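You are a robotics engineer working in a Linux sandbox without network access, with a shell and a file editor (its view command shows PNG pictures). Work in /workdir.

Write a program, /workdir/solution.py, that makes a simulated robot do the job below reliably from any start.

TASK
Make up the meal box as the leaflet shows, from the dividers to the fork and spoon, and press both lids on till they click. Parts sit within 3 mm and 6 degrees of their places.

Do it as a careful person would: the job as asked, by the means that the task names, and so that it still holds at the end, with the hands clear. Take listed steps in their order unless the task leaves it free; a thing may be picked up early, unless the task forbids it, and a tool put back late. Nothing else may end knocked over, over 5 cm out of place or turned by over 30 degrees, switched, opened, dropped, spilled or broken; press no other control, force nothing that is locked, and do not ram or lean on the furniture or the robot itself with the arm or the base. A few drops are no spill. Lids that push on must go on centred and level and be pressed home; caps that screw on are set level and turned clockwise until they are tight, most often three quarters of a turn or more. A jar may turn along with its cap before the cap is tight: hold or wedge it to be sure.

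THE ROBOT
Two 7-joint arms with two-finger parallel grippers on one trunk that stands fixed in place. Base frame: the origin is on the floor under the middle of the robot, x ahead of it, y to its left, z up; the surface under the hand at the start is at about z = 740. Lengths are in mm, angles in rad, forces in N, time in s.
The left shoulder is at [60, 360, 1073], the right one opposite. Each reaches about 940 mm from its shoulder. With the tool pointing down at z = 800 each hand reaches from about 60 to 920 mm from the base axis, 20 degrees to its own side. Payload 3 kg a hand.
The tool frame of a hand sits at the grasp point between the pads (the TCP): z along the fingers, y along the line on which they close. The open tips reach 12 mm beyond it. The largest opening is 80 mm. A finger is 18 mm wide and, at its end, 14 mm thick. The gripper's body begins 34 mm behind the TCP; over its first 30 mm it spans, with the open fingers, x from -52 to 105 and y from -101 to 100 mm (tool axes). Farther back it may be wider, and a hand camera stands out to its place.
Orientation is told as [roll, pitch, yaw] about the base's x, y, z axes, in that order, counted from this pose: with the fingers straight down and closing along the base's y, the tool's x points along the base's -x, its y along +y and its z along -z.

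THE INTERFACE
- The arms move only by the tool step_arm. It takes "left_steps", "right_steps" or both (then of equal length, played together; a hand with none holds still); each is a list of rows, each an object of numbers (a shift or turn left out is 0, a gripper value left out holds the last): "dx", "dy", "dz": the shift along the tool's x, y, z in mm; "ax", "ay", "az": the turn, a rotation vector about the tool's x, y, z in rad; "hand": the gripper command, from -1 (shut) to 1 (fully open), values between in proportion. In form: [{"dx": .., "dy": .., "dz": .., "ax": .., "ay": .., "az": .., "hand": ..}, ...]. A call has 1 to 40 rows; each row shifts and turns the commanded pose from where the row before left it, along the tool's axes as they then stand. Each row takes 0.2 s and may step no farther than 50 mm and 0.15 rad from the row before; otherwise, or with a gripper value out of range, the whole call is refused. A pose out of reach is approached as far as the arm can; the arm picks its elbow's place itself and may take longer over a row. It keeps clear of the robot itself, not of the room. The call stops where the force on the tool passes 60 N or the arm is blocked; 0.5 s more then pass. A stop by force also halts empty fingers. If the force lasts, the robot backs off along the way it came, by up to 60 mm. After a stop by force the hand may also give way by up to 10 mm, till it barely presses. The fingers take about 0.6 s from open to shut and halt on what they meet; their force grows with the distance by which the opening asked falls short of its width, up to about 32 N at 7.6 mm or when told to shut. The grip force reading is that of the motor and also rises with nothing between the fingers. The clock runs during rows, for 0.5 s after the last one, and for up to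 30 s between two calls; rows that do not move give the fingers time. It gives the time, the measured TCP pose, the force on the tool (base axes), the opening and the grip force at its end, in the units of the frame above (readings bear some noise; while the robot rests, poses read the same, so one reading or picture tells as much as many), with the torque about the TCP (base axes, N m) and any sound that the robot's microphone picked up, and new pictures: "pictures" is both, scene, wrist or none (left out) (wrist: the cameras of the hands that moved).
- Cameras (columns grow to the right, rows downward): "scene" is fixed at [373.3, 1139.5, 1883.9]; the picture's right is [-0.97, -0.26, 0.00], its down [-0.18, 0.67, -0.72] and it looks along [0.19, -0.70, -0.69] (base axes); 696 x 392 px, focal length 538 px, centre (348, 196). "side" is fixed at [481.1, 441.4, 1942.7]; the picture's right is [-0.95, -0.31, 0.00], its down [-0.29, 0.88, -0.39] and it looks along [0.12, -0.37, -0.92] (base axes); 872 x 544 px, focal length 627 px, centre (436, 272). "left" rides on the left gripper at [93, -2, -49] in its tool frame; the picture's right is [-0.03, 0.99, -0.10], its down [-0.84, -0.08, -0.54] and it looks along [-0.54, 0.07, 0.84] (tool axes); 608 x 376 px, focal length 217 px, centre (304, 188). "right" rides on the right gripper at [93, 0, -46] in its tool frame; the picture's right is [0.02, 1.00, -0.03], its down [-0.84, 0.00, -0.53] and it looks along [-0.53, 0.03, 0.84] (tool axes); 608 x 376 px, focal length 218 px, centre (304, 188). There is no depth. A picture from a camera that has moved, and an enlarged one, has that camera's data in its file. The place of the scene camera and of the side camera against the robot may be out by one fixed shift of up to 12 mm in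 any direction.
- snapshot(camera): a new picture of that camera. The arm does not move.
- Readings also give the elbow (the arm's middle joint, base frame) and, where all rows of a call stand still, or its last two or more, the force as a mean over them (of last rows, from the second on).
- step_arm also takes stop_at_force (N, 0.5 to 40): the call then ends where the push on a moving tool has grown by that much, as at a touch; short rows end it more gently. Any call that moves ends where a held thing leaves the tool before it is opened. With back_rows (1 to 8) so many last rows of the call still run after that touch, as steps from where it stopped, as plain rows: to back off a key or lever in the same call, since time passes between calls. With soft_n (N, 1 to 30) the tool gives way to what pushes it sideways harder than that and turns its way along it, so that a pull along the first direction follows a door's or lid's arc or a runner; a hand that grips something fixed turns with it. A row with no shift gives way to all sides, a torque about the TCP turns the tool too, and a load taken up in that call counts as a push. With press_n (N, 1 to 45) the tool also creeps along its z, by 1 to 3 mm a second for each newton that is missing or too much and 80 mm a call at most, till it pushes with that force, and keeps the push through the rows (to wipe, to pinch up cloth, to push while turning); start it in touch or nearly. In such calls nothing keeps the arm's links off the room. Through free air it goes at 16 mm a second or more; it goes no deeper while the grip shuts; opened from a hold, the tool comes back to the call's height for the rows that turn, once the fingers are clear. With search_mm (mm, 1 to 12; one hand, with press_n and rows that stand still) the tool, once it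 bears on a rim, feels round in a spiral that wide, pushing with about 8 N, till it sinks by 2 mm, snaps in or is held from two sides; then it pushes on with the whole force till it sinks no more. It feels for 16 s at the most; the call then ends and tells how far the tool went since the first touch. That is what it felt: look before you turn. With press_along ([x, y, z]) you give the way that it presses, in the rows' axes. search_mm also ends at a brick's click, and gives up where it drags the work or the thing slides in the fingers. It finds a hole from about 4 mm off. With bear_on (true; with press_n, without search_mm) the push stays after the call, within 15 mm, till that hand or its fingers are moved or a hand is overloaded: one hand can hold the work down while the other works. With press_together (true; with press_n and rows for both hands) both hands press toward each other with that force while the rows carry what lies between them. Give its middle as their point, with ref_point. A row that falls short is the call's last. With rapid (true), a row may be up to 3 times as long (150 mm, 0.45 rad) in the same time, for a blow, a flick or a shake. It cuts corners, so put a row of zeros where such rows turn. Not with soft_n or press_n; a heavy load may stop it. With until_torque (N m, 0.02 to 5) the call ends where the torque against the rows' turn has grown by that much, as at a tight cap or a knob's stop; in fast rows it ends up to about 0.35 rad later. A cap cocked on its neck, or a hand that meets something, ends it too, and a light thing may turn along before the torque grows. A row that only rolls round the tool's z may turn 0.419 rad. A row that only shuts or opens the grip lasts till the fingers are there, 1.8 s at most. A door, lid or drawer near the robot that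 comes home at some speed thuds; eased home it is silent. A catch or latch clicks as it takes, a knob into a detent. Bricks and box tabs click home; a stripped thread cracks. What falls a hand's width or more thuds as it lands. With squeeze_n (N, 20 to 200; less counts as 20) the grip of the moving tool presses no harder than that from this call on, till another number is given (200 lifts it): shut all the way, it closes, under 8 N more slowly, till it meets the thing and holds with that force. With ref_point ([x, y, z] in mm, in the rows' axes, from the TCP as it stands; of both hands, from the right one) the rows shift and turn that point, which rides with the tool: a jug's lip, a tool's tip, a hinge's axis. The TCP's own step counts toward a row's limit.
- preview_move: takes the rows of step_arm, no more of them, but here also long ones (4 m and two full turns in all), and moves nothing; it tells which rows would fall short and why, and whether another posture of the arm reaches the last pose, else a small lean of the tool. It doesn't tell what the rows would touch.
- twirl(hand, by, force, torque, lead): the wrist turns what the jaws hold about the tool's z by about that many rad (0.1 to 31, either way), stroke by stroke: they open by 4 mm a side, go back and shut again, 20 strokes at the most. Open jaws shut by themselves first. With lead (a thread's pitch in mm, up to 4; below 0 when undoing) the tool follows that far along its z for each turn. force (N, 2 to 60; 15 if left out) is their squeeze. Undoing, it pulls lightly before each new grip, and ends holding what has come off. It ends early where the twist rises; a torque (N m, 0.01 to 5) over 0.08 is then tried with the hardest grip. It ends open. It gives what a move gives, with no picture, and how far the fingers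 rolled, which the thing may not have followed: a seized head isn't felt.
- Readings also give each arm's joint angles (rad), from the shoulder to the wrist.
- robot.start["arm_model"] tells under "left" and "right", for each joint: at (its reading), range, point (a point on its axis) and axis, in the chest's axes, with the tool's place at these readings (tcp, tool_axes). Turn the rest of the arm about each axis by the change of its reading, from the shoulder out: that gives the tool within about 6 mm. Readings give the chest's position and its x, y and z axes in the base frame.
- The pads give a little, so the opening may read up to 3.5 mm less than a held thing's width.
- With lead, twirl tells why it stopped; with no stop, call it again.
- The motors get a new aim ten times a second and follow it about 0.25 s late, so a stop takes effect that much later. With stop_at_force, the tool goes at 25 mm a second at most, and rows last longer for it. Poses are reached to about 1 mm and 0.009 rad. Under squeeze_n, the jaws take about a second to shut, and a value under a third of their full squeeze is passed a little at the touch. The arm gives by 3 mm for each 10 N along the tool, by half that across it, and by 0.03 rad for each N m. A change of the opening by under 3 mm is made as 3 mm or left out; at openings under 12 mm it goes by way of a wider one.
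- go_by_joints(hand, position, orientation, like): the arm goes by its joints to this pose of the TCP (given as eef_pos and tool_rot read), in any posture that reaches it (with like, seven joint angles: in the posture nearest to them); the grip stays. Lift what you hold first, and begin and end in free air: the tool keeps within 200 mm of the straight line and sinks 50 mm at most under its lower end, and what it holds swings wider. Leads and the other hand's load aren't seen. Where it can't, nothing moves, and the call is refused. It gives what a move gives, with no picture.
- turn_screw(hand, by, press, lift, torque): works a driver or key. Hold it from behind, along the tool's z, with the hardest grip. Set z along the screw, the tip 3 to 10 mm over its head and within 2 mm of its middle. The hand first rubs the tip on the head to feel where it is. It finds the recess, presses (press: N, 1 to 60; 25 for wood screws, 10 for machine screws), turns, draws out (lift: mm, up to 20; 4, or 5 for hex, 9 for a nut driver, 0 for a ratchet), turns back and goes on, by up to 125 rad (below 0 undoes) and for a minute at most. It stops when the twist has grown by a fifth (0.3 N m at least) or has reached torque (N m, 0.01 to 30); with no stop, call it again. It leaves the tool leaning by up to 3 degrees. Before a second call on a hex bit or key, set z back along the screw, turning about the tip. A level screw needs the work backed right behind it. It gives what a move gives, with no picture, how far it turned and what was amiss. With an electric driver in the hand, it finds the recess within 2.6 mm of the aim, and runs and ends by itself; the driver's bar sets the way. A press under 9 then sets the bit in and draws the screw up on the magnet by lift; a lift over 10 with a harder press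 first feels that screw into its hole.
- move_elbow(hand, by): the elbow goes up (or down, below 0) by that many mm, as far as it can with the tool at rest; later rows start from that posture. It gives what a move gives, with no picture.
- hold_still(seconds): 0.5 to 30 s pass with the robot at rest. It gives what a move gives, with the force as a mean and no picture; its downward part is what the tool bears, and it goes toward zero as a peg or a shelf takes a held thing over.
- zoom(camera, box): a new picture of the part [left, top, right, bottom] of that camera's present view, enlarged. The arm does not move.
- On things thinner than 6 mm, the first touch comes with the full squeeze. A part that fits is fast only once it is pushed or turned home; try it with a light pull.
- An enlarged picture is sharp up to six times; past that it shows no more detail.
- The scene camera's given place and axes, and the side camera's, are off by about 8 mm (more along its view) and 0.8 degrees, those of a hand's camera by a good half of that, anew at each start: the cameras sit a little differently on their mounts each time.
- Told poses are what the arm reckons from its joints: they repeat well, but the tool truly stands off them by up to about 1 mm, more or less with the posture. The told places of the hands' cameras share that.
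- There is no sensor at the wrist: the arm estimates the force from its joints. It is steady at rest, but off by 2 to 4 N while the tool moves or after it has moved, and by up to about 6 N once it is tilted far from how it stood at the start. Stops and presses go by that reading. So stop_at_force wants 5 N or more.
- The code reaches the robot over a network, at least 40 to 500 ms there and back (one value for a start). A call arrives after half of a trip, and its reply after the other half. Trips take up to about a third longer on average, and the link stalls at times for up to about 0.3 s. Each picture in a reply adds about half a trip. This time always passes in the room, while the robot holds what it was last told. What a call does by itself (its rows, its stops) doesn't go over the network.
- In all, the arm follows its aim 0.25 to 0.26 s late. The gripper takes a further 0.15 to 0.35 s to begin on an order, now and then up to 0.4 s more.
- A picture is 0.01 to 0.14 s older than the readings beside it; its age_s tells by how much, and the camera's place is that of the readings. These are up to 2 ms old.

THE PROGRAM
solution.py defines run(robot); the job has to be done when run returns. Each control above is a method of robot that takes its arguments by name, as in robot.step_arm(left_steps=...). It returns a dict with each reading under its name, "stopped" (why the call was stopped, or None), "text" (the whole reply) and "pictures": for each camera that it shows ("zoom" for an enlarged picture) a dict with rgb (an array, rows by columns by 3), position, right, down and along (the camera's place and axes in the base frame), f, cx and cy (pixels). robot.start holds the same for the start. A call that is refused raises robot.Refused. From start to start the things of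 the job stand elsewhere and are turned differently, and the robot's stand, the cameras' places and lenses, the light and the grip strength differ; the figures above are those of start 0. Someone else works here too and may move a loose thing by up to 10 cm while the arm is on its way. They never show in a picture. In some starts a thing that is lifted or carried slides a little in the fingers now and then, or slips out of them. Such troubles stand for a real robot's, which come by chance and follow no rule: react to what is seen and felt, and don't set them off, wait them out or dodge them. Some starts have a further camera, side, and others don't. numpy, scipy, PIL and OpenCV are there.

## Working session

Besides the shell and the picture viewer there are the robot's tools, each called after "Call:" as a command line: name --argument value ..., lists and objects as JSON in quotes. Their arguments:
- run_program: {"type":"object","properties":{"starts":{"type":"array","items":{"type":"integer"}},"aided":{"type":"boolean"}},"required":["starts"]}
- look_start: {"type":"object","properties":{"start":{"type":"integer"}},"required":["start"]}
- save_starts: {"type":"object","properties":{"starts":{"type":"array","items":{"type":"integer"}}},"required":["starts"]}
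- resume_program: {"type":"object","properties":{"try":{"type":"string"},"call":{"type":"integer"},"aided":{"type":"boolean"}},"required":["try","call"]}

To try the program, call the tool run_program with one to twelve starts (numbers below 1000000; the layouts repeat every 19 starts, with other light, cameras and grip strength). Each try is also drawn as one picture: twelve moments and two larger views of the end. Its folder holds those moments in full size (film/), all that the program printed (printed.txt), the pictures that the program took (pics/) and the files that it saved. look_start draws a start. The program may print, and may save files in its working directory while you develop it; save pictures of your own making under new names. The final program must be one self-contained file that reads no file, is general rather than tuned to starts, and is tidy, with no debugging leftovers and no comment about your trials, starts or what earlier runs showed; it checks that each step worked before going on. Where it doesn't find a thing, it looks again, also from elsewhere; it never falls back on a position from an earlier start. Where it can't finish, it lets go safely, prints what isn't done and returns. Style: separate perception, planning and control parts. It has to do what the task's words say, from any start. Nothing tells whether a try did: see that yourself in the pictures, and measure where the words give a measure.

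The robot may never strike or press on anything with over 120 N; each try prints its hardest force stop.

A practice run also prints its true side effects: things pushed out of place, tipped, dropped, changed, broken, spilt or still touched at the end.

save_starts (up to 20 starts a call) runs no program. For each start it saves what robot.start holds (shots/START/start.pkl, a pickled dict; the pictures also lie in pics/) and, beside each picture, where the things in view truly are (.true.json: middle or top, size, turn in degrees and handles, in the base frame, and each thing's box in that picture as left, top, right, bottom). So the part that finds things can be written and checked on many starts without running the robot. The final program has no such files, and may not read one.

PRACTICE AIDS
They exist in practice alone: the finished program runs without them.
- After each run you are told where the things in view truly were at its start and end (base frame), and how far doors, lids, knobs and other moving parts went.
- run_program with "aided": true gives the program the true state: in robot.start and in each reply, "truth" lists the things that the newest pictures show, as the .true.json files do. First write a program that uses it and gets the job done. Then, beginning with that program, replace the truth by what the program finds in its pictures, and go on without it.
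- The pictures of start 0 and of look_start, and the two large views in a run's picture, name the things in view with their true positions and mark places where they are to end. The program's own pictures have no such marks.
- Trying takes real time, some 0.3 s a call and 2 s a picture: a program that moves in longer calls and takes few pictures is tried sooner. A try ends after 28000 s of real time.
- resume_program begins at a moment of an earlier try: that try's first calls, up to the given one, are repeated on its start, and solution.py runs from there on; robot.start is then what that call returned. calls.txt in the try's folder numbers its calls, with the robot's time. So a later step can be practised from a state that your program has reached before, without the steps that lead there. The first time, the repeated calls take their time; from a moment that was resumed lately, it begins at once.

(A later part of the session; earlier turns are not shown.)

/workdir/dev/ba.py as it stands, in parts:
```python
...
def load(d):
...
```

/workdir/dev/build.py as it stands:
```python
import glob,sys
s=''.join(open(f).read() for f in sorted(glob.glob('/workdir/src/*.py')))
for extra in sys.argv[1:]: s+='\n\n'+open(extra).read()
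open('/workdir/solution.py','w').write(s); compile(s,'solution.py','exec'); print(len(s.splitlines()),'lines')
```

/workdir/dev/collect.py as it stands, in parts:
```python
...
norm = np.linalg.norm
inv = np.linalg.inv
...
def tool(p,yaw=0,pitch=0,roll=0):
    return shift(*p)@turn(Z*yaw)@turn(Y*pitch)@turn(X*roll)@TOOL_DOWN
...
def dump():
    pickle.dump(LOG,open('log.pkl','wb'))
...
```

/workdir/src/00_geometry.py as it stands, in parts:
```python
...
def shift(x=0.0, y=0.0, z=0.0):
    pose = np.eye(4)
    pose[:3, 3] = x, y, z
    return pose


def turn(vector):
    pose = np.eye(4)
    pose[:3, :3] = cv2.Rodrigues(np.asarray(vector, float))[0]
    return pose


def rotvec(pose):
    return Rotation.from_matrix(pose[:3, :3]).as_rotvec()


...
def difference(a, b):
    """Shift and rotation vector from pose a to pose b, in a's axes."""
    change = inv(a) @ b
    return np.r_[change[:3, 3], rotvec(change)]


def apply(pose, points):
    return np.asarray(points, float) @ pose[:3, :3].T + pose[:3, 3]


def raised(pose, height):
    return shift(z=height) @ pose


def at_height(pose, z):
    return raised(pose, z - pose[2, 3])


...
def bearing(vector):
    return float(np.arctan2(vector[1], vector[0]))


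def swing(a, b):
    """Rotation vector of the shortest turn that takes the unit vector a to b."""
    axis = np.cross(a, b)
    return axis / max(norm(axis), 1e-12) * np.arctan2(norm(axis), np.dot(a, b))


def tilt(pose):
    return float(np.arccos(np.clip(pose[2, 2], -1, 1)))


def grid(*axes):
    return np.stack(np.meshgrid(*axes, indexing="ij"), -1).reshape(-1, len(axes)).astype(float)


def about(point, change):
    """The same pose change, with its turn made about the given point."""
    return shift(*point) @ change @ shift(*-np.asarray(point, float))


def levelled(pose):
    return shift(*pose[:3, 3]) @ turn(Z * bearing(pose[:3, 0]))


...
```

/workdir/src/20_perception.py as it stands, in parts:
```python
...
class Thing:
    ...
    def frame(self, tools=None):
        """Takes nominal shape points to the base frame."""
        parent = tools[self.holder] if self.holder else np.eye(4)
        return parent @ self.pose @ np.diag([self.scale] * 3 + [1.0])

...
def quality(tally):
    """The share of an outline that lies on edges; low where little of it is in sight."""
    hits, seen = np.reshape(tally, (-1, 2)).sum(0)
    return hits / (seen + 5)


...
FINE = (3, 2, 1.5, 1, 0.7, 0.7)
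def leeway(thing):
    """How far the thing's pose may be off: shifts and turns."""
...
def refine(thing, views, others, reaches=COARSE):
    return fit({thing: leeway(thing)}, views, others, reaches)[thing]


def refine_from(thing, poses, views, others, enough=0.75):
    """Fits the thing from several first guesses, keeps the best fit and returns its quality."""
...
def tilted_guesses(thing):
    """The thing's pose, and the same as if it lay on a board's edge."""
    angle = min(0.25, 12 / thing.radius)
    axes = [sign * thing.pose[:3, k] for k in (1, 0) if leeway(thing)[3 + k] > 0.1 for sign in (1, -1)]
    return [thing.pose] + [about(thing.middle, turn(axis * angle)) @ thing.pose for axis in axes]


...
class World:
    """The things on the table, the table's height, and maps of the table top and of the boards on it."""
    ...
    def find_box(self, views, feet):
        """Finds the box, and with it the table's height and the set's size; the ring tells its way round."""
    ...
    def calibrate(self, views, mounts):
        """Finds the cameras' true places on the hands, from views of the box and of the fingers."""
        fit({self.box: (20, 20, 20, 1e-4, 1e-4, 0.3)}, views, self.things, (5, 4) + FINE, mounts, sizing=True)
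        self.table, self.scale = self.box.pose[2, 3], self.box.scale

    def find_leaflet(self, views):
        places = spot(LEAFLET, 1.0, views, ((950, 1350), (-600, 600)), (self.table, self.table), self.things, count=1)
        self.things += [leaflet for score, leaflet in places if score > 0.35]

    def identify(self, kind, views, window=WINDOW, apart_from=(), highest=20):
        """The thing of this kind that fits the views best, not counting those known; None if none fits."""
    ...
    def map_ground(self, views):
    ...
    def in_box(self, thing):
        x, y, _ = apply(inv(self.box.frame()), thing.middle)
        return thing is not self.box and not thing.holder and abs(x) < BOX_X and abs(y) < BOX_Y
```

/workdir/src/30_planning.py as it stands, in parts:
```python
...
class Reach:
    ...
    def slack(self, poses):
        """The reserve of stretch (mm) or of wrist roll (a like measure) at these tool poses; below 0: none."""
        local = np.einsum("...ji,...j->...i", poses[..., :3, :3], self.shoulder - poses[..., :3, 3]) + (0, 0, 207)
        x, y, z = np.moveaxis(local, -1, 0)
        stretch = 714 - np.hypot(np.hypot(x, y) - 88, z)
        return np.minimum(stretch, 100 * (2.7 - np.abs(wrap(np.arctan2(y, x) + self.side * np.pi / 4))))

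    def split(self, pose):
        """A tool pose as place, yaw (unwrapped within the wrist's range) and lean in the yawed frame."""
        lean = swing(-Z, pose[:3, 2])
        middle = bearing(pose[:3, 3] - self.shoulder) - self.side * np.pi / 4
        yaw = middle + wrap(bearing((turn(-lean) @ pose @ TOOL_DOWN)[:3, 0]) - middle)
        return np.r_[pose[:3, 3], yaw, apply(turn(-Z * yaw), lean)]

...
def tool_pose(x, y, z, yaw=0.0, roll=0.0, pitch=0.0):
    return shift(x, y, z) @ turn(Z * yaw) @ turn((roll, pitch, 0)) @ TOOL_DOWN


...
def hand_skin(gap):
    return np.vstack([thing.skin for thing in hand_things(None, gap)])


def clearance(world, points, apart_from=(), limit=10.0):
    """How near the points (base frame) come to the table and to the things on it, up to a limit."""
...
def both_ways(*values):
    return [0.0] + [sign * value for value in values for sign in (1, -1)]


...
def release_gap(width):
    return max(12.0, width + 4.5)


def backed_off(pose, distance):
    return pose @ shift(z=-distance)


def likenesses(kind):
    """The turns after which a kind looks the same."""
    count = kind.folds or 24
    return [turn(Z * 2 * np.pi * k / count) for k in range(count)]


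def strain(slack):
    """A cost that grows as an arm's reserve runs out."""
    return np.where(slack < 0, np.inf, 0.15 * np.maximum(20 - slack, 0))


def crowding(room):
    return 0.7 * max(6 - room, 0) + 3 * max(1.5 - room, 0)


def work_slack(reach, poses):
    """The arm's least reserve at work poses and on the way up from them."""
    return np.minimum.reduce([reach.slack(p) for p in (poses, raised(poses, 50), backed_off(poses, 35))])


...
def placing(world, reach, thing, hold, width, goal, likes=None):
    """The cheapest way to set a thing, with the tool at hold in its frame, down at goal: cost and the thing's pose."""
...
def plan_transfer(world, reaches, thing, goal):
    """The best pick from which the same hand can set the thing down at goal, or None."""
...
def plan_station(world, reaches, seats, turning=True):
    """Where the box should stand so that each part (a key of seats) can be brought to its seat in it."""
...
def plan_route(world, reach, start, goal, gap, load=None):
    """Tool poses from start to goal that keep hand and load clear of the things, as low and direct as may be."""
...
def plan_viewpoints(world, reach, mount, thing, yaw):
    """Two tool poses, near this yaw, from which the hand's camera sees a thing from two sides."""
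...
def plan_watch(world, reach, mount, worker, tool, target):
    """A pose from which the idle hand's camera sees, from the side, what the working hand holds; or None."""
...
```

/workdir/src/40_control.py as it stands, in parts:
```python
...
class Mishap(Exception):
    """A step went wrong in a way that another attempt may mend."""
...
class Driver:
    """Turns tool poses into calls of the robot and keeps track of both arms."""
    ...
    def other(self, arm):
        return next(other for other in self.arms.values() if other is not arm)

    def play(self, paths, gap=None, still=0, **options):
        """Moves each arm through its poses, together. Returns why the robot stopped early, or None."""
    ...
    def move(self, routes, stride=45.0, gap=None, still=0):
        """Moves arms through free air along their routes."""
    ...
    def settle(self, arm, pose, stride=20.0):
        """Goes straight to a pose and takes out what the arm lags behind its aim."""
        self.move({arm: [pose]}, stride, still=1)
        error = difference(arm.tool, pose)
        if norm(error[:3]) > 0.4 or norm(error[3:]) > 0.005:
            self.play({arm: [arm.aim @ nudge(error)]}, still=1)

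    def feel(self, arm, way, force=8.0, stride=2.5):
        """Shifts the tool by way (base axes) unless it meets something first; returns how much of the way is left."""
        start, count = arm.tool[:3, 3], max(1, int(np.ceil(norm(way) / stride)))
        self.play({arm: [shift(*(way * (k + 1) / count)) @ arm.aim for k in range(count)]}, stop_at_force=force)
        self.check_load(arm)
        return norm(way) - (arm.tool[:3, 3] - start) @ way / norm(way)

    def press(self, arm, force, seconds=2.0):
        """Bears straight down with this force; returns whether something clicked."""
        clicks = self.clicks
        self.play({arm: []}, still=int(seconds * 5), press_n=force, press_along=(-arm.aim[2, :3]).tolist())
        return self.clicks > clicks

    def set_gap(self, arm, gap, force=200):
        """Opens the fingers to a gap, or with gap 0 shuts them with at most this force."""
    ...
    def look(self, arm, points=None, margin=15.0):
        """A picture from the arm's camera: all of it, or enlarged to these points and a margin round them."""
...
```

View /workdir/view/a.png

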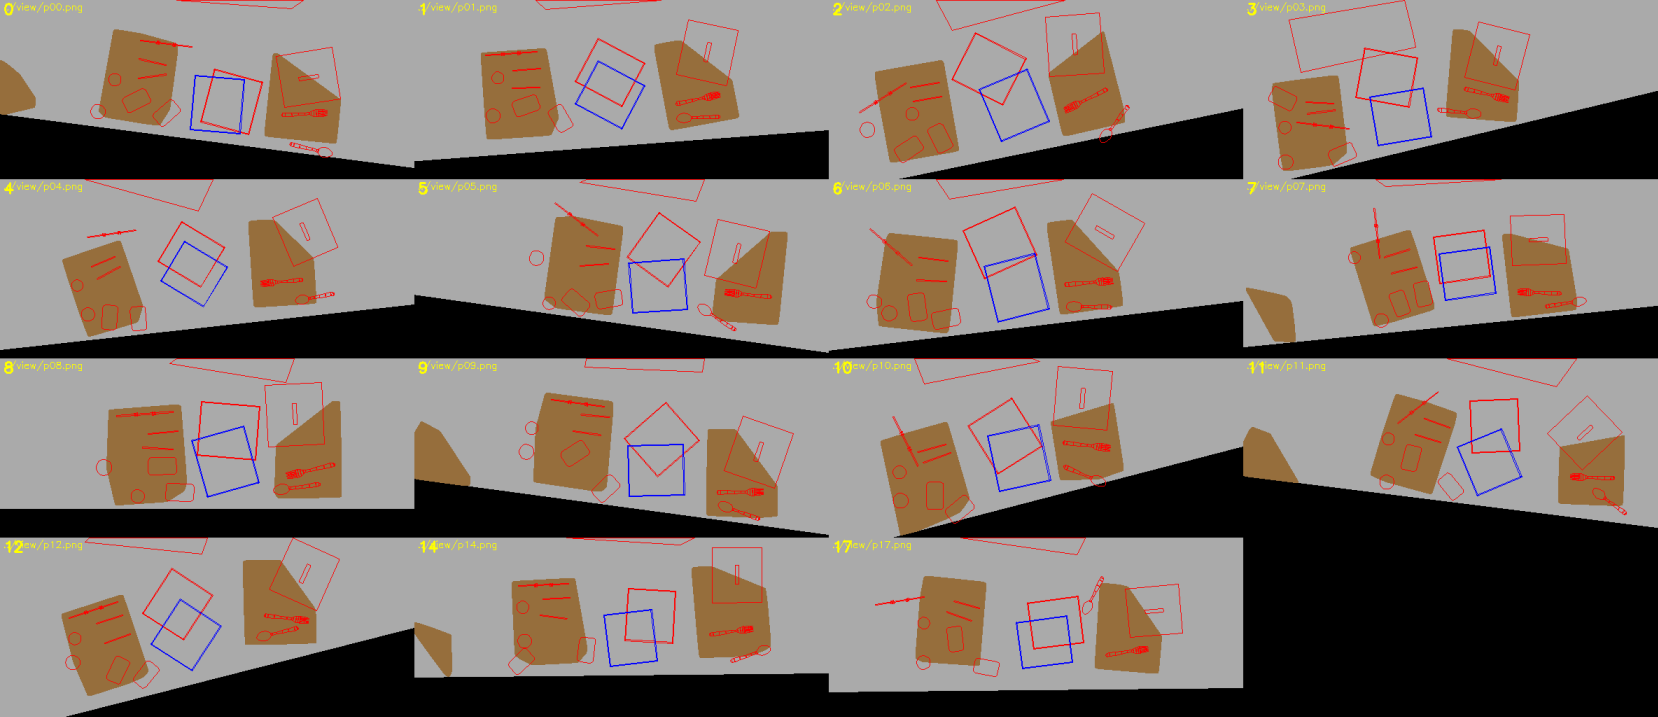

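```bash
cd /workdir; df -h . | tail -1; ls runs/006_start4 runs/006_start4/pics | head -24; head -5 runs/006_start4/calls.txt | cut -c1-200; du -sh runs/006_start4/*
cat > src/50_job.py <<'E'


# ======================================================================================
# The job
# ======================================================================================

@dataclass(frozen=True)
class Step:
    """A step of the leaflet: a part and its seat in the box (nominal size; the ring is on the side of +y)."""
    kind: Kind
    place: tuple
    yaw: float = 0.0
    entry: float = 28.0         # how far above its seat the part may first touch anything
    squeeze: float = 200.0


STEPS = (Step(LONG, (0, -17, FLOOR)),
         Step(SHORT, (-29.5, 35.75, FLOOR), np.pi / 2),
         Step(SHORT, (29.5, 35.75, FLOOR), np.pi / 2),
         Step(RICE, (-63, 36, FLOOR), squeeze=20),
         Step(STEW, (63, 36, FLOOR), squeeze=20),
         Step(POT, (0, RING_Y, FLOOR), entry=8, squeeze=20),
         Step(CAP, (0, RING_Y, 27.0), entry=12, squeeze=20),
         Step(FORK, (0, -35, FLOOR), entry=22),
         Step(SPOON, (0, -68, FLOOR)),
         Step(LID, (0, 0, 22.0), entry=10))

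# Where the left hand looks the table over from (x, y, height over the table, yaw, pitch); the right mirrors it.
OUTLOOKS = ((570, 520, 290, -0.35, 0.25), (590, 170, 290, 0.0, 0.25), (760, 190, 290, 0.0, -0.2),
            (770, 450, 280, -1.2, 0.0), (790, 380, 280, -2.7, 0.0))
ROUGH_TABLE_Z = 740.0
ATTEMPTS = 5


class Unfinished(Exception):
    """The job cannot go on."""


class Job:
    def __init__(self, robot):
        self.driver = Driver(robot)
        self.arms = self.driver.arms
        self.reaches = {name: arm.reach for name, arm in self.arms.items()}
        self.world = World()
        self.steps = {}
        self.done = []

    # ---- Getting about -----------------------------------------------------------------

    def travel(self, arm, goal, gap=None, still=0):
        route = plan_route(self.world, arm.reach, arm.aim, goal, max(arm.gap, gap or 0), arm.load)
        self.driver.move({arm: route}, 25 if arm.load else 45, gap, still)

    def rest(self, arm):
        if not np.allclose(arm.aim, arm.rest):
            self.travel(arm, arm.rest)

    def turn_of(self, hand):
        """The arm that is to work next, with the other one out of its way."""
        self.rest(self.driver.other(self.arms[hand]))
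        return self.arms[hand]

    # ---- Looking -----------------------------------------------------------------------

    def look_out(self, outlook, offset=(0, 0, 0)):
        x, y, height, yaw, pitch = outlook
        poses = {arm: shift(*offset) @ tool_pose(x, 30 + y * arm.reach.side, ROUGH_TABLE_Z + height, yaw * arm.reach.side,
                                                 pitch=pitch) for arm in self.arms.values()}
        self.driver.move({arm: [at_height(arm.aim, pose[2, 3]), pose] for arm, pose in poses.items()}, gap=80, still=1)
        return [self.driver.look(arm) for arm in poses]

    def look_round(self, offset=(0, 0, 0)):
        return [view for outlook in OUTLOOKS for view in self.look_out(outlook, offset)]

    def look_at_fingers(self):
        views = []
        for gap in (80, 20):
            self.driver.play({arm: [] for arm in self.arms.values()}, gap, still=6)
            pads = grid([0], (-gap / 2, gap / 2), [3])
            views += [self.driver.look(arm, apply(arm.tool, pads), 20) for arm in self.arms.values()]
        return views

    def look_closely(self, thing, arm, yaw):
        poses = plan_viewpoints(self.world, arm.reach, arm.mount, thing, yaw)
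        views = []
        for pose in sorted(poses, key=lambda pose: norm(difference(arm.aim, pose)[:3])):
            self.travel(arm, pose, gap=80, still=1)
            views.append(self.driver.look(arm, thing.skin))
        return views

    def survey(self):
        """Calibrates the cameras and finds the box, the parts and the lie of the table."""
        world, mounts = self.world, [arm.mount for arm in self.arms.values()]
        views = self.look_out(OUTLOOKS[0])
        close_views = self.look_at_fingers()
        fit({}, close_views, [], (8, 8, 5, 5, 3, 2, 1), mounts)
        views += [view for outlook in OUTLOOKS[1:] for view in self.look_out(outlook)]
        feet = (ROUGH_TABLE_Z - 20, ROUGH_TABLE_Z + 20)
        if not world.find_box(views, feet):
            views += self.look_round((-40, 0, 40))
            if not world.find_box(views, feet):
                raise Unfinished("the box is nowhere to be seen")
        world.calibrate(views + close_views, mounts)
        world.find_leaflet(views)
        world.map_ground(views)
        for hand in self.arms:
            arm = self.turn_of(hand)
            for pose in plan_calibration(world, arm.reach, arm.mount):
                self.travel(arm, pose, still=1)
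                close_views.append(self.driver.look(arm, world.box.skin))
        world.calibrate(views + close_views, mounts)
        for step in STEPS:
            thing = world.identify(step.kind, views)
            if not thing:
                views = self.look_round((-40, 0, -30))
                thing = world.identify(step.kind, views)
            if not thing:
                raise Unfinished(f"the {step.kind.name} is nowhere to be seen")
            world.things.append(thing)
            self.steps[thing] = step
        world.map_ground(views)

    def search(self, thing):
        """Finds a thing that is not where it was: first near that place, then all over the table."""
        world, (x, y, _) = self.world, thing.middle
        arm = self.turn_of(min(self.arms, key=lambda hand: norm(self.reaches[hand].shoulder - thing.middle)))
        views = []
        for pose in plan_overlook(world, arm.reach, arm.mount, thing.middle):
            self.travel(arm, pose, gap=80, still=1)
            views.append(self.driver.look(arm))
        if not world.refind(thing, views, ((x - 150, x + 150), (y - 150, y + 150))):
            self.rest(arm)
            if not world.refind(thing, self.look_round(), world.WINDOW):
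                raise Mishap(f"the {thing.kind.name} is nowhere to be seen")

    def measure(self, thing, arm, yaw):
        """Takes a thing's exact pose from close by, searching for it first if need be."""
        for _ in range(2):
            if self.world.measure(thing, self.look_closely(thing, self.turn_of(arm.name), yaw)):
                return
            self.search(thing)
        raise Mishap(f"the {thing.kind.name} cannot be made out")

    def check_unmoved(self, arm):
        """Makes sure that the things round the hand lie where they were seen."""
        moved = self.world.missing(self.driver.look(arm), arm.tool[:3, 3])
        for thing in moved:
            self.search(thing)
        return not moved

    # ---- Taking and putting ------------------------------------------------------------

    def seat(self, thing):
        step = self.steps[thing]
        return shift(*np.multiply(step.place, self.world.scale)) @ turn(Z * step.yaw)

    def choose_pick(self, thing, goal):
        pick = plan_transfer(self.world, self.reaches, thing, goal)
        if not pick:
            raise Mishap(f"there is no way to take the {thing.kind.name}")
        return pick

    def take(self, thing, goal, squeeze=200.0):
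        """Grips a thing so that it can be set down at goal; returns the arm that holds it."""
        pick = self.choose_pick(thing, goal)
        self.measure(thing, self.arms[pick.hand], self.reaches[pick.hand].split(pick.pose)[3])
        pick = self.choose_pick(thing, goal)
        arm = self.turn_of(pick.hand)
        self.travel(arm, backed_off(pick.pose, 45), pick.opening)
        self.driver.settle(arm, backed_off(pick.pose, 30))
        if not self.check_unmoved(arm):
            raise Mishap("something has been moved")
        if self.driver.feel(arm, 30 * pick.pose[:3, 2]) > 3:
            raise Mishap(f"the fingers met something on the way to the {thing.kind.name}")
        self.driver.set_gap(arm, 0, squeeze)
        if not max(1.0, pick.grip.width - 6) < arm.gap < pick.grip.width + 3 + 30 * tilt(inv(pick.grip.tool) @ pick.grip.settled):
            self.driver.set_gap(arm, pick.opening)
            raise Mishap(f"the fingers did not close on the {thing.kind.name}")
        thing.holder = arm.name
        thing.pose = shift(*difference(arm.tool, pick.pose)[:3] * (1, 0, 1)) @ inv(pick.grip.settled)
        arm.load, arm.held_gap = thing, min(arm.gap, pick.grip.width)
        return arm

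    def let_go(self, arm):
        thing, arm.load = arm.load, None
        thing.pose, thing.holder = arm.tool @ thing.pose, None
        self.driver.set_gap(arm, release_gap(arm.gap))
        self.driver.move({arm: [backed_off(arm.aim, 35)]}, 12)

    def sight_load(self, arm, base):
        """Measures how the load lies in the fingers and where its base stands, with the idle hand's help."""
        thing, watcher = arm.load, self.driver.other(arm)
        skin = apply(arm.tool, thing.skin)
        views = [self.driver.look(arm), self.driver.look(arm, skin[norm(thing.skin, axis=1) < 70])]
        if np.allclose(watcher.aim, watcher.rest):
            pose = plan_watch(self.world, watcher.reach, watcher.mount, arm.reach, arm.tool, skin.mean(0))
            if pose is not None:
                self.travel(watcher, pose, gap=80, still=1)
        views += [self.driver.look(watcher, np.vstack([skin, base.skin])), self.driver.look(watcher, skin)]
        return self.world.measure_load(thing, base, views)

    def put(self, arm):
        """Sets the load down in its seat."""
        world, thing = self.world, arm.load
        step = self.steps[thing]
        base = next(t for t in self.steps if t.kind is POT) if thing.kind is CAP else world.box
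        goal = world.box.pose @ self.seat(thing)
        if base is not world.box:
            goal = shift(*(apply(base.frame(), Z * POT_Z) - goal[:3, 3]) * (1, 1, 0)) @ goal
        _, goal = placing(world, arm.reach, thing, inv(thing.pose), arm.held_gap, goal)
        if thing.kind in (FORK, SPOON):
            goal = with_finger_room(world, thing, arm.held_gap, goal)
        highest = max(t.skin[:, 2].max() for t in world.things if t is world.box or world.in_box(t))
        hover, entry = highest + 10 - goal[2, 3], step.entry * world.scale + 2
        self.driver.move({arm: [raised(arm.aim, 25)]}, 8)
        self.travel(arm, raised(goal, hover) @ inv(thing.pose), still=1)
        for _ in range(4):
            before, held = base.pose, thing.pose
            if not self.sight_load(arm, base):
                raise Mishap(f"the {thing.kind.name} or its place cannot be made out")
            goal = base.pose @ inv(before) @ goal
            self.driver.move({arm: [raised(goal, hover) @ inv(thing.pose)]}, 15, still=1)
            if norm(difference(held, thing.pose) * (1, 1, 1, 50, 50, 50)) > 8:
                continue
            if hover - entry < 2 or self.driver.feel(arm, -Z * (hover - entry), stride=5) < 3:
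                self.driver.settle(arm, raised(goal, entry - 1) @ inv(thing.pose))
                if self.lower(arm, goal):
                    self.let_go(arm)
                    return
            self.driver.move({arm: [raised(goal, hover) @ inv(thing.pose)]}, 8, still=1)
        raise Mishap(f"the {thing.kind.name} does not go into its seat")

    def lower(self, arm, goal):
        """Lowers the load till it bears; returns whether it is then down in its seat."""
        def height():
            return (arm.tool @ arm.load.pose)[2, 3] - goal[2, 3]

        self.driver.feel(arm, -Z * (height() + (8 if arm.load.kind in (CAP, LID) else 1)), stride=1.5)
        return height() < (8 if arm.load.kind in (CAP, LID) else 3)

    def press_home(self, thing, arm):
        """Presses a lid down in its middle with the shut fingers."""
        top = apply(thing.frame(), Z * thing.kind.body.high[2])
        pose = plan_poke(self.world, arm.reach, thing, top, arm.aim)
        if pose is None:
            raise Mishap(f"there is no way to press the {thing.kind.name}")
        self.driver.set_gap(arm, 0)
        self.travel(arm, raised(pose, 20))
        self.driver.settle(arm, raised(pose, 10))
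        self.driver.feel(arm, -Z * 20, stride=1.5)
        clicked = self.driver.press(arm, 45)
        self.driver.move({arm: [raised(pose, 30)]}, 12)
        return clicked

    def misfit(self, thing):
        """How far a part is off its seat: shifts and turns in the box's axes."""
        seat, pose = self.seat(thing), inv(self.world.box.pose) @ thing.pose
        if not thing.kind.folds:
            turned = swing(Z, pose[:3, 2])
        else:
            turned = min((rotvec(pose @ inv(seat @ like)) for like in likenesses(thing.kind)), key=norm)
        middle = apply(inv(thing.pose), thing.middle)
        return np.r_[apply(pose, middle) - apply(seat, middle), turned]

    # ---- The steps ---------------------------------------------------------------------

    def station_box(self):
        """Brings the box to where the arms can fill it, unless it stands there."""
        world, box = self.world, self.world.box
        goal = plan_station(world, self.reaches, {thing: self.seat(thing) for thing in self.steps})
        if np.allclose(goal, box.pose):
            return
        arm = self.take(box, goal)
        self.driver.move({arm: [raised(arm.aim, 30)]}, 8)
        self.travel(arm, raised(goal, 30) @ inv(box.pose))
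        self.driver.feel(arm, -Z * 30.5)
        self.let_go(arm)
        box.pose = at_height(levelled(box.pose), world.table)
        self.measure(box, arm, bearing(box.middle - arm.reach.shoulder))

    def fit_part(self, thing):
        step = self.steps[thing]
        arm = self.take(thing, self.world.box.pose @ self.seat(thing), step.squeeze)
        self.put(arm)
        if thing.kind in (CAP, LID):
            self.press_home(thing, arm)
        self.measure(thing, arm, arm.reach.split(arm.aim)[3])
        print(thing.kind.name, self.misfit(thing) * [1, 1, 1, 57, 57, 57])

    def recover(self):
        """Brings both hands into free air after a mishap."""
        for arm in self.arms.values():
            if arm.load:
                self.let_go(arm)
            if arm.aim[2, 3] < self.world.table + 90:
                self.driver.move({arm: [backed_off(arm.aim, 60)]}, 12)

    def attempt(self, action, *args):
        for _ in range(ATTEMPTS):
            try:
                return action(*args)
            except Mishap as mishap:
                print(f"Trying again: {mishap}.")
                self.recover()
        raise Unfinished("the attempts are used up")

    def run(self):
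        self.survey()
        self.attempt(self.station_box)
        for thing in self.steps:
            self.attempt(self.fit_part, thing)
            self.done.append(thing)
        for arm in self.arms.values():
            self.rest(arm)


def run(robot):
    Job(robot).run()
E
cat >> src/20_perception.py <<'E'

    def refind(self, thing, views, window):
        """Looks for a thing anew in a window; returns whether it was found."""
        found = self.identify(thing.kind, views, window, [thing], highest=50)
        if found:
            thing.pose = found.pose
        return bool(found)

    def measure(self, thing, views):
        """Fits a lying thing to close views; returns whether each of them bears it out."""
        before = thing.pose
        guesses = [before] if thing.kind is BOX else tilted_guesses(thing)
        merit = refine_from(thing, guesses, views, self.things)
        if thing.kind in (FORK, SPOON):
            over = about(thing.middle, turn(thing.pose[:3, 0] * np.pi)) @ thing.pose
            merit = refine_from(thing, [thing.pose, over], views, self.things, enough=1)
        tally = refine(thing, views, self.things, FINE[-2:])
        if not views or merit < 0.4 or min(map(quality, tally)) < 0.25:
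            thing.pose = before
            return False
        return True

    def measure_load(self, thing, base, views):
        """Fits a held thing, and the thing that it is to go on; returns whether the views bear both out."""
        slides = [shift(x, 0, z) @ turn(Y * pitch) @ thing.pose for x, z, pitch in
                  sorted(itertools.product((0, 8, -8), (0, 6), (0, 0.15, -0.15, 0.35, -0.35)), key=np.count_nonzero)]
        refine_from(thing, slides, views, self.things, enough=0.6)
        tally = fit({thing: leeway(thing), base: leeway(base)}, views, self.things, (5, 4) + FINE)
        return quality(tally[thing]) > 0.3 and quality(tally[base]) > 0.3

    def missing(self, view, point):
        """The lying things near a point that the view should show and does not."""
        gone = []
        for thing in self.things:
            if thing.kind.outlines and not thing.holder and norm(thing.middle - point) < 130 + thing.radius:
                others = [other for other in self.things if other is not thing]
                trial = replace(thing)
                tally = fit({trial: (1, 1, 1, 0.02, 0.02, 0.02)}, [view], others, FINE)[trial]
                if tally[0, 1] > 20 and quality(tally) < 0.2:
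                    gone.append(thing)
        return gone
E
cat >> src/30_planning.py <<'E'


def aimed_pose(mount, target, distance, heading, steepness):
    """The tool pose that has the camera look at a target from this distance and direction."""
    sight = apply(turn(Z * heading) @ turn(Y * steepness), X)
    pose = tool_pose(0, 0, 0, heading, pitch=steepness - 1.1)
    return shift(*(target - distance * sight - (pose @ mount.pose)[:3, 3])) @ pose


def plan_round(world, reach, mount, target, sights, lowest):
    """Tool poses that look at a target from several distances and headings, each as steeply as the arm can."""
    poses = []
    for distance, heading in sights:
        for share, steepness in itertools.product((1, 0.7, 0.4, 0.1), (1.25, 1.1, 0.95, 0.8)):
            pose = aimed_pose(mount, target, distance, bearing(target - reach.shoulder) + share * heading, steepness)
            if (reach.slack(pose) > 0 and pose[2, 3] > world.table + lowest
                    and clearance(world, apply(pose, hand_skin(80)), limit=30) > 25):
                poses.append(pose)
                break
    return poses


def plan_calibration(world, reach, mount):
    return plan_round(world, reach, mount, world.box.middle, ((250, -reach.side), (320, 0), (250, reach.side)), 120)


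def plan_overlook(world, reach, mount, point):
    target = np.r_[point[:2], world.table + 20]
    return plan_round(world, reach, mount, target, ((260, -1.8 * reach.side), (260, 0), (260, 1.4 * reach.side)), 120)


def with_finger_room(world, thing, width, goal):
    """The goal of a held thing, shifted sideways just enough for the fingers to fit in beside it."""
    skin = apply(inv(thing.pose), hand_skin(round(release_gap(width))))
    options = [goal @ shift(y=y) for y in both_ways(*np.arange(0.5, 7, 0.5))]
    return max(options, key=lambda pose: min(0.5, clearance(world, apply(pose, skin))))


def plan_poke(world, reach, thing, point, now):
    """The tool pose, turned as little as may be from now, that sets the shut fingertips on a point; or None."""
    best, best_cost = None, np.inf
    for change, pitch in itertools.product(np.arange(-12, 12) * np.pi / 12, both_ways(0.15, 0.3, 0.45)):
        pose = backed_off(tool_pose(*point, reach.split(now)[3] + change, pitch=pitch), TIP)
        cost = strain(work_slack(reach, pose)) + 10 * abs(pitch) + 0.3 * abs(change)
        if cost < best_cost:
            cost += crowding(clearance(world, apply(raised(pose, -5), hand_skin(0)), [thing]))
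            if cost < best_cost:
                best, best_cost = pose, cost
    return best
E
cat > dev/trace.py <<'E'
# ---- dev only ----
import pickle, sys, time, traceback
np.set_printoptions(precision=1, suppress=True, linewidth=200)
EV = []; VIEWS = []; JOB = []
class Spy:
    def __init__(s, r): s._r = r; s.n = 0; s.start = r.start; s.Refused = r.Refused; s.last = r.start; s.truth = None
    def __getattr__(s, name):
        def call(**k):
            s.n += 1
            r = getattr(s._r, name)(**k)
            if 'truth' in r and r['truth']: s.truth = r['truth']
            if 't' in r and 'left_eef_pos' in r: s.last = r
            if name == 'step_arm':
                h = 'left' if 'left_steps' in k else 'right'
                opt = {a: b for a, b in k.items() if not a.endswith('_steps') and a != 'press_along'}
                extra = {a: b for a, b in r.items() if a not in s.start and a != 'truth' and 'mean' not in a}
                if opt or r['stopped'] or extra:
                    print(f"   #{s.n} t{r['t']:.0f} {h[0]} {opt} p{np.array(r[h+'_eef_pos'])} F{np.array(r[h+'_wrist_force'])} gap {r[h+'_finger_gap']} {r[h+'_grip_force']}N", r['stopped'] or '', extra or '')
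            return r
        return call
def state(w): return [(t.kind.name, t.pose.copy(), t.scale, t.holder) for t in w.things]
def short(a):
    if isinstance(a, Thing): return f"{a.kind.name}{a.middle if not a.holder else '(held)'}"
    if isinstance(a, Arm): return a.name
    if isinstance(a, Pick): return f"pick {a.hand} {a.grip.tool[:3,3]} z{a.grip.tool[:3,2].round(2).tolist()} open {a.opening} cost {a.cost:.1f}"
    if isinstance(a, (bool, np.bool_, str)): return str(a)
    if isinstance(a, float): return f"{a:.2f}"
    if isinstance(a, list) and a and isinstance(a[0], Thing): return str([short(t) for t in a])
    return ''
QS = []
_fit = fit
def fit(leeways, views, *a, **k):
    r = _fit(leeways, views, *a, **k)
    QS.append(' '.join(t.kind.name[:5] + ':' + ','.join(f"{h/max(n,1):.2f}/{n:.0f}" for h, n in v) for t, v in r.items()))
    return r
_view = Driver.view
def view(self, arm, pic):
    v = _view(self, arm, pic); v.n = self.robot.n; v.truth = self.robot.truth; VIEWS.append(v); return v
Driver.view = view
def spy_world(name):
    f = getattr(World, name)
    def g(w, *a, **k):
        before = state(w); QS.clear(); t0 = time.process_time()
        enc = [('thing', w.things.index(x)) if isinstance(x, Thing) else ('view', x.n) if isinstance(x, View) else ('views', [v.n for v in x]) if isinstance(x, list) and x and isinstance(x[0], View) else ('kind', x.name) if isinstance(x, Kind) else ('raw', x if isinstance(x, (tuple, np.ndarray, float, int)) else None) for x in a]
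        r = f(w, *a, **k)
        EV.append(dict(name=name, args=enc, before=before, after=state(w), mounts={h: m.mount.error.copy() for h, m in JOB[0].arms.items()}))
        ch = ' '.join(f"d{difference(before[i][1], w.things[i].pose) * [1,1,1,57,57,57]}" for kk, i in enc if kk == 'thing')
        print(f"  E{len(EV)-1} {name}", *filter(None, map(short, a)), '->', short(r), ch, '|', ' '.join(QS) if name == 'missing' else (QS[-1] if QS and name.startswith('measure') else ''), f"{time.process_time()-t0:.0f}s")
        return r
    setattr(World, name, g)
for _n in [n for n in vars(World) if n.startswith(('find', 'measure', 'calib', 'refind', 'missing', 'identify'))]: spy_world(_n)
def spy_job(name):
    f = getattr(Job, name)
    def g(j, *a, **k):
        if name not in ('choose_pick', 'lower'): print(f"#{j.driver.robot.n} {name}", *filter(None, map(short, a)))
        r = f(j, *a, **k)
        if name in ('choose_pick', 'press_home'): print('  ', name, short(r))
        if name == 'lower': print('   lowered to', round((a[0].tool @ a[0].load.pose)[2, 3] - a[1][2, 3], 1), r)
        return r
    setattr(Job, name, g)
for _n in ('search', 'choose_pick', 'take', 'put', 'lower', 'press_home', 'recover', 'push', 'hand_over', 'set_aside'):
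    if hasattr(Job, _n): spy_job(_n)
_init = Job.__init__
def init(j, robot): _init(j, robot); JOB.append(j)
Job.__init__ = init
_run = run
def run(robot):
    spy = Spy(robot)
    try: _run(spy)
    except Exception: print(traceback.format_exc()[-1500:])
    j = JOB[0]
    print('END t', spy.last['t'], 'calls', spy.n, 'views', len(VIEWS), 'cpu', round(time.process_time()))
    pickle.dump(dict(ev=EV, views={v.n: (v.focal, v.centre, v.hand, v.tools, v.gaps, v.truth) for v in VIEWS}, told={h: a.mount.told for h, a in j.arms.items()}, top=j.world.top, boards=j.world.boards, final=state(j.world)), open('trace.pkl', 'wb'))
    LOGF.close(); _print('\n'.join(KEY))
_print = print; LOGF = open('trace.txt', 'w'); KEY = []
def print(*a):
    s = ' '.join(map(str, a)); _print(s, file=LOGF, flush=True)
    if s.startswith(('Trying', 'Not done', 'END', 'Traceback')): KEY.append(s[-200:])
E
python3 dev/build.py dev/trace.py
```

```text
/dev/vda        252G  2.3G   79G   3% /
runs/006_start4:
calls.txt
film
film.png
log.pkl
pics
printed.txt
solution.py

runs/006_start4/pics:
000_left.json
000_left.png
000_right.json
000_right.png
000_scene.json
000_scene.png
000_side.json
000_side.png
001_left.json
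001_left.png
001_right.json
001_right.png
002_left.json
002_left.png
1 2.6 s step_arm
2 5.1 s step_arm
3 7.6 s step_arm
4 9.9 s step_arm
5 10.2 s zoom
4.0K	runs/006_start4/calls.txt
2.8M	runs/006_start4/film
1.4M	runs/006_start4/film.png
25M	runs/006_start4/log.pkl
14M	runs/006_start4/pics
0	runs/006_start4/printed.txt
8.0K	runs/006_start4/solution.py
1738 lines
```

Call:
run_program --starts '[2]' --aided true

```text
start 2: the program ran to its end; ended at 527 s after 277 calls; force stops 0; side effects: the hand isn't clear of meal pot; picture: runs/008_start2/film.png
truly, at the start (base frame, mm): meal box middle [812.0, 186.0, 763.0], turned 63.0 degrees; long divider middle [709.0, 565.0, 770.0], turned -57.0 degrees; short divider middle [755.0, 415.0, 770.0], turned 100.0 degrees; short divider middle [704.0, 407.0, 770.0], turned 100.0 degrees; rice tub middle [564.0, 361.0, 780.0], turned -63.0 degrees; stew tub middle [525.0, 473.0, 780.0], turned -145.0 degrees; sauce pot middle [652.0, 461.0, 774.0], turned -159.0 degrees; takeaway fork middle [702.0, -159.0, 768.0], turned 116.0 degrees; takeaway spoon middle [616.0, -262.0, 757.0], turned 143.0 degrees; sauce pot lid middle [595.0, 621.0, 754.0], turned -11.0 degrees; meal box lid middle [900.0, -120.0, 787.0], turned 3.0 degrees; divider board middle [660.0, 446.0, 756.0], turned -80.0 degrees; meal lid board middle [762.0, -151.0, 756.0], turned -77.0 degrees
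truly, at the end (base frame, mm): meal box middle [684.0, 97.0, 763.0], turned 23.0 degrees; long divider middle [691.0, 82.0, 765.0], turned 23.0 degrees; short divider middle [642.0, 119.0, 765.0], turned 113.0 degrees; short divider middle [698.0, 144.0, 765.0], turned 113.0 degrees; rice tub middle [611.0, 107.0, 774.0], turned -157.0 degrees; stew tub middle [729.0, 160.0, 774.0], turned -157.0 degrees; sauce pot middle [672.0, 133.0, 772.0], turned -150.0 degrees; takeaway fork middle [702.0, -159.0, 768.0], turned 116.0 degrees; takeaway spoon middle [616.0, -262.0, 757.0], turned 143.0 degrees; sauce pot lid middle [595.0, 621.0, 754.0], turned -11.0 degrees; meal box lid middle [900.0, -120.0, 787.0], turned 3.0 degrees; meal lid board middle [762.0, -151.0, 756.0], turned -77.0 degrees; divider board middle [660.0, 446.0, 756.0], turned -80.0 degrees; meal box leaflet middle [1101.0, 155.0, 880.0], turned -69.0 degrees
Trying again: the left arm did not get through: out of reach.
Trying again: the left arm did not get through: out of reach.
END t 527.2 calls 277 views 96 cpu 57
```

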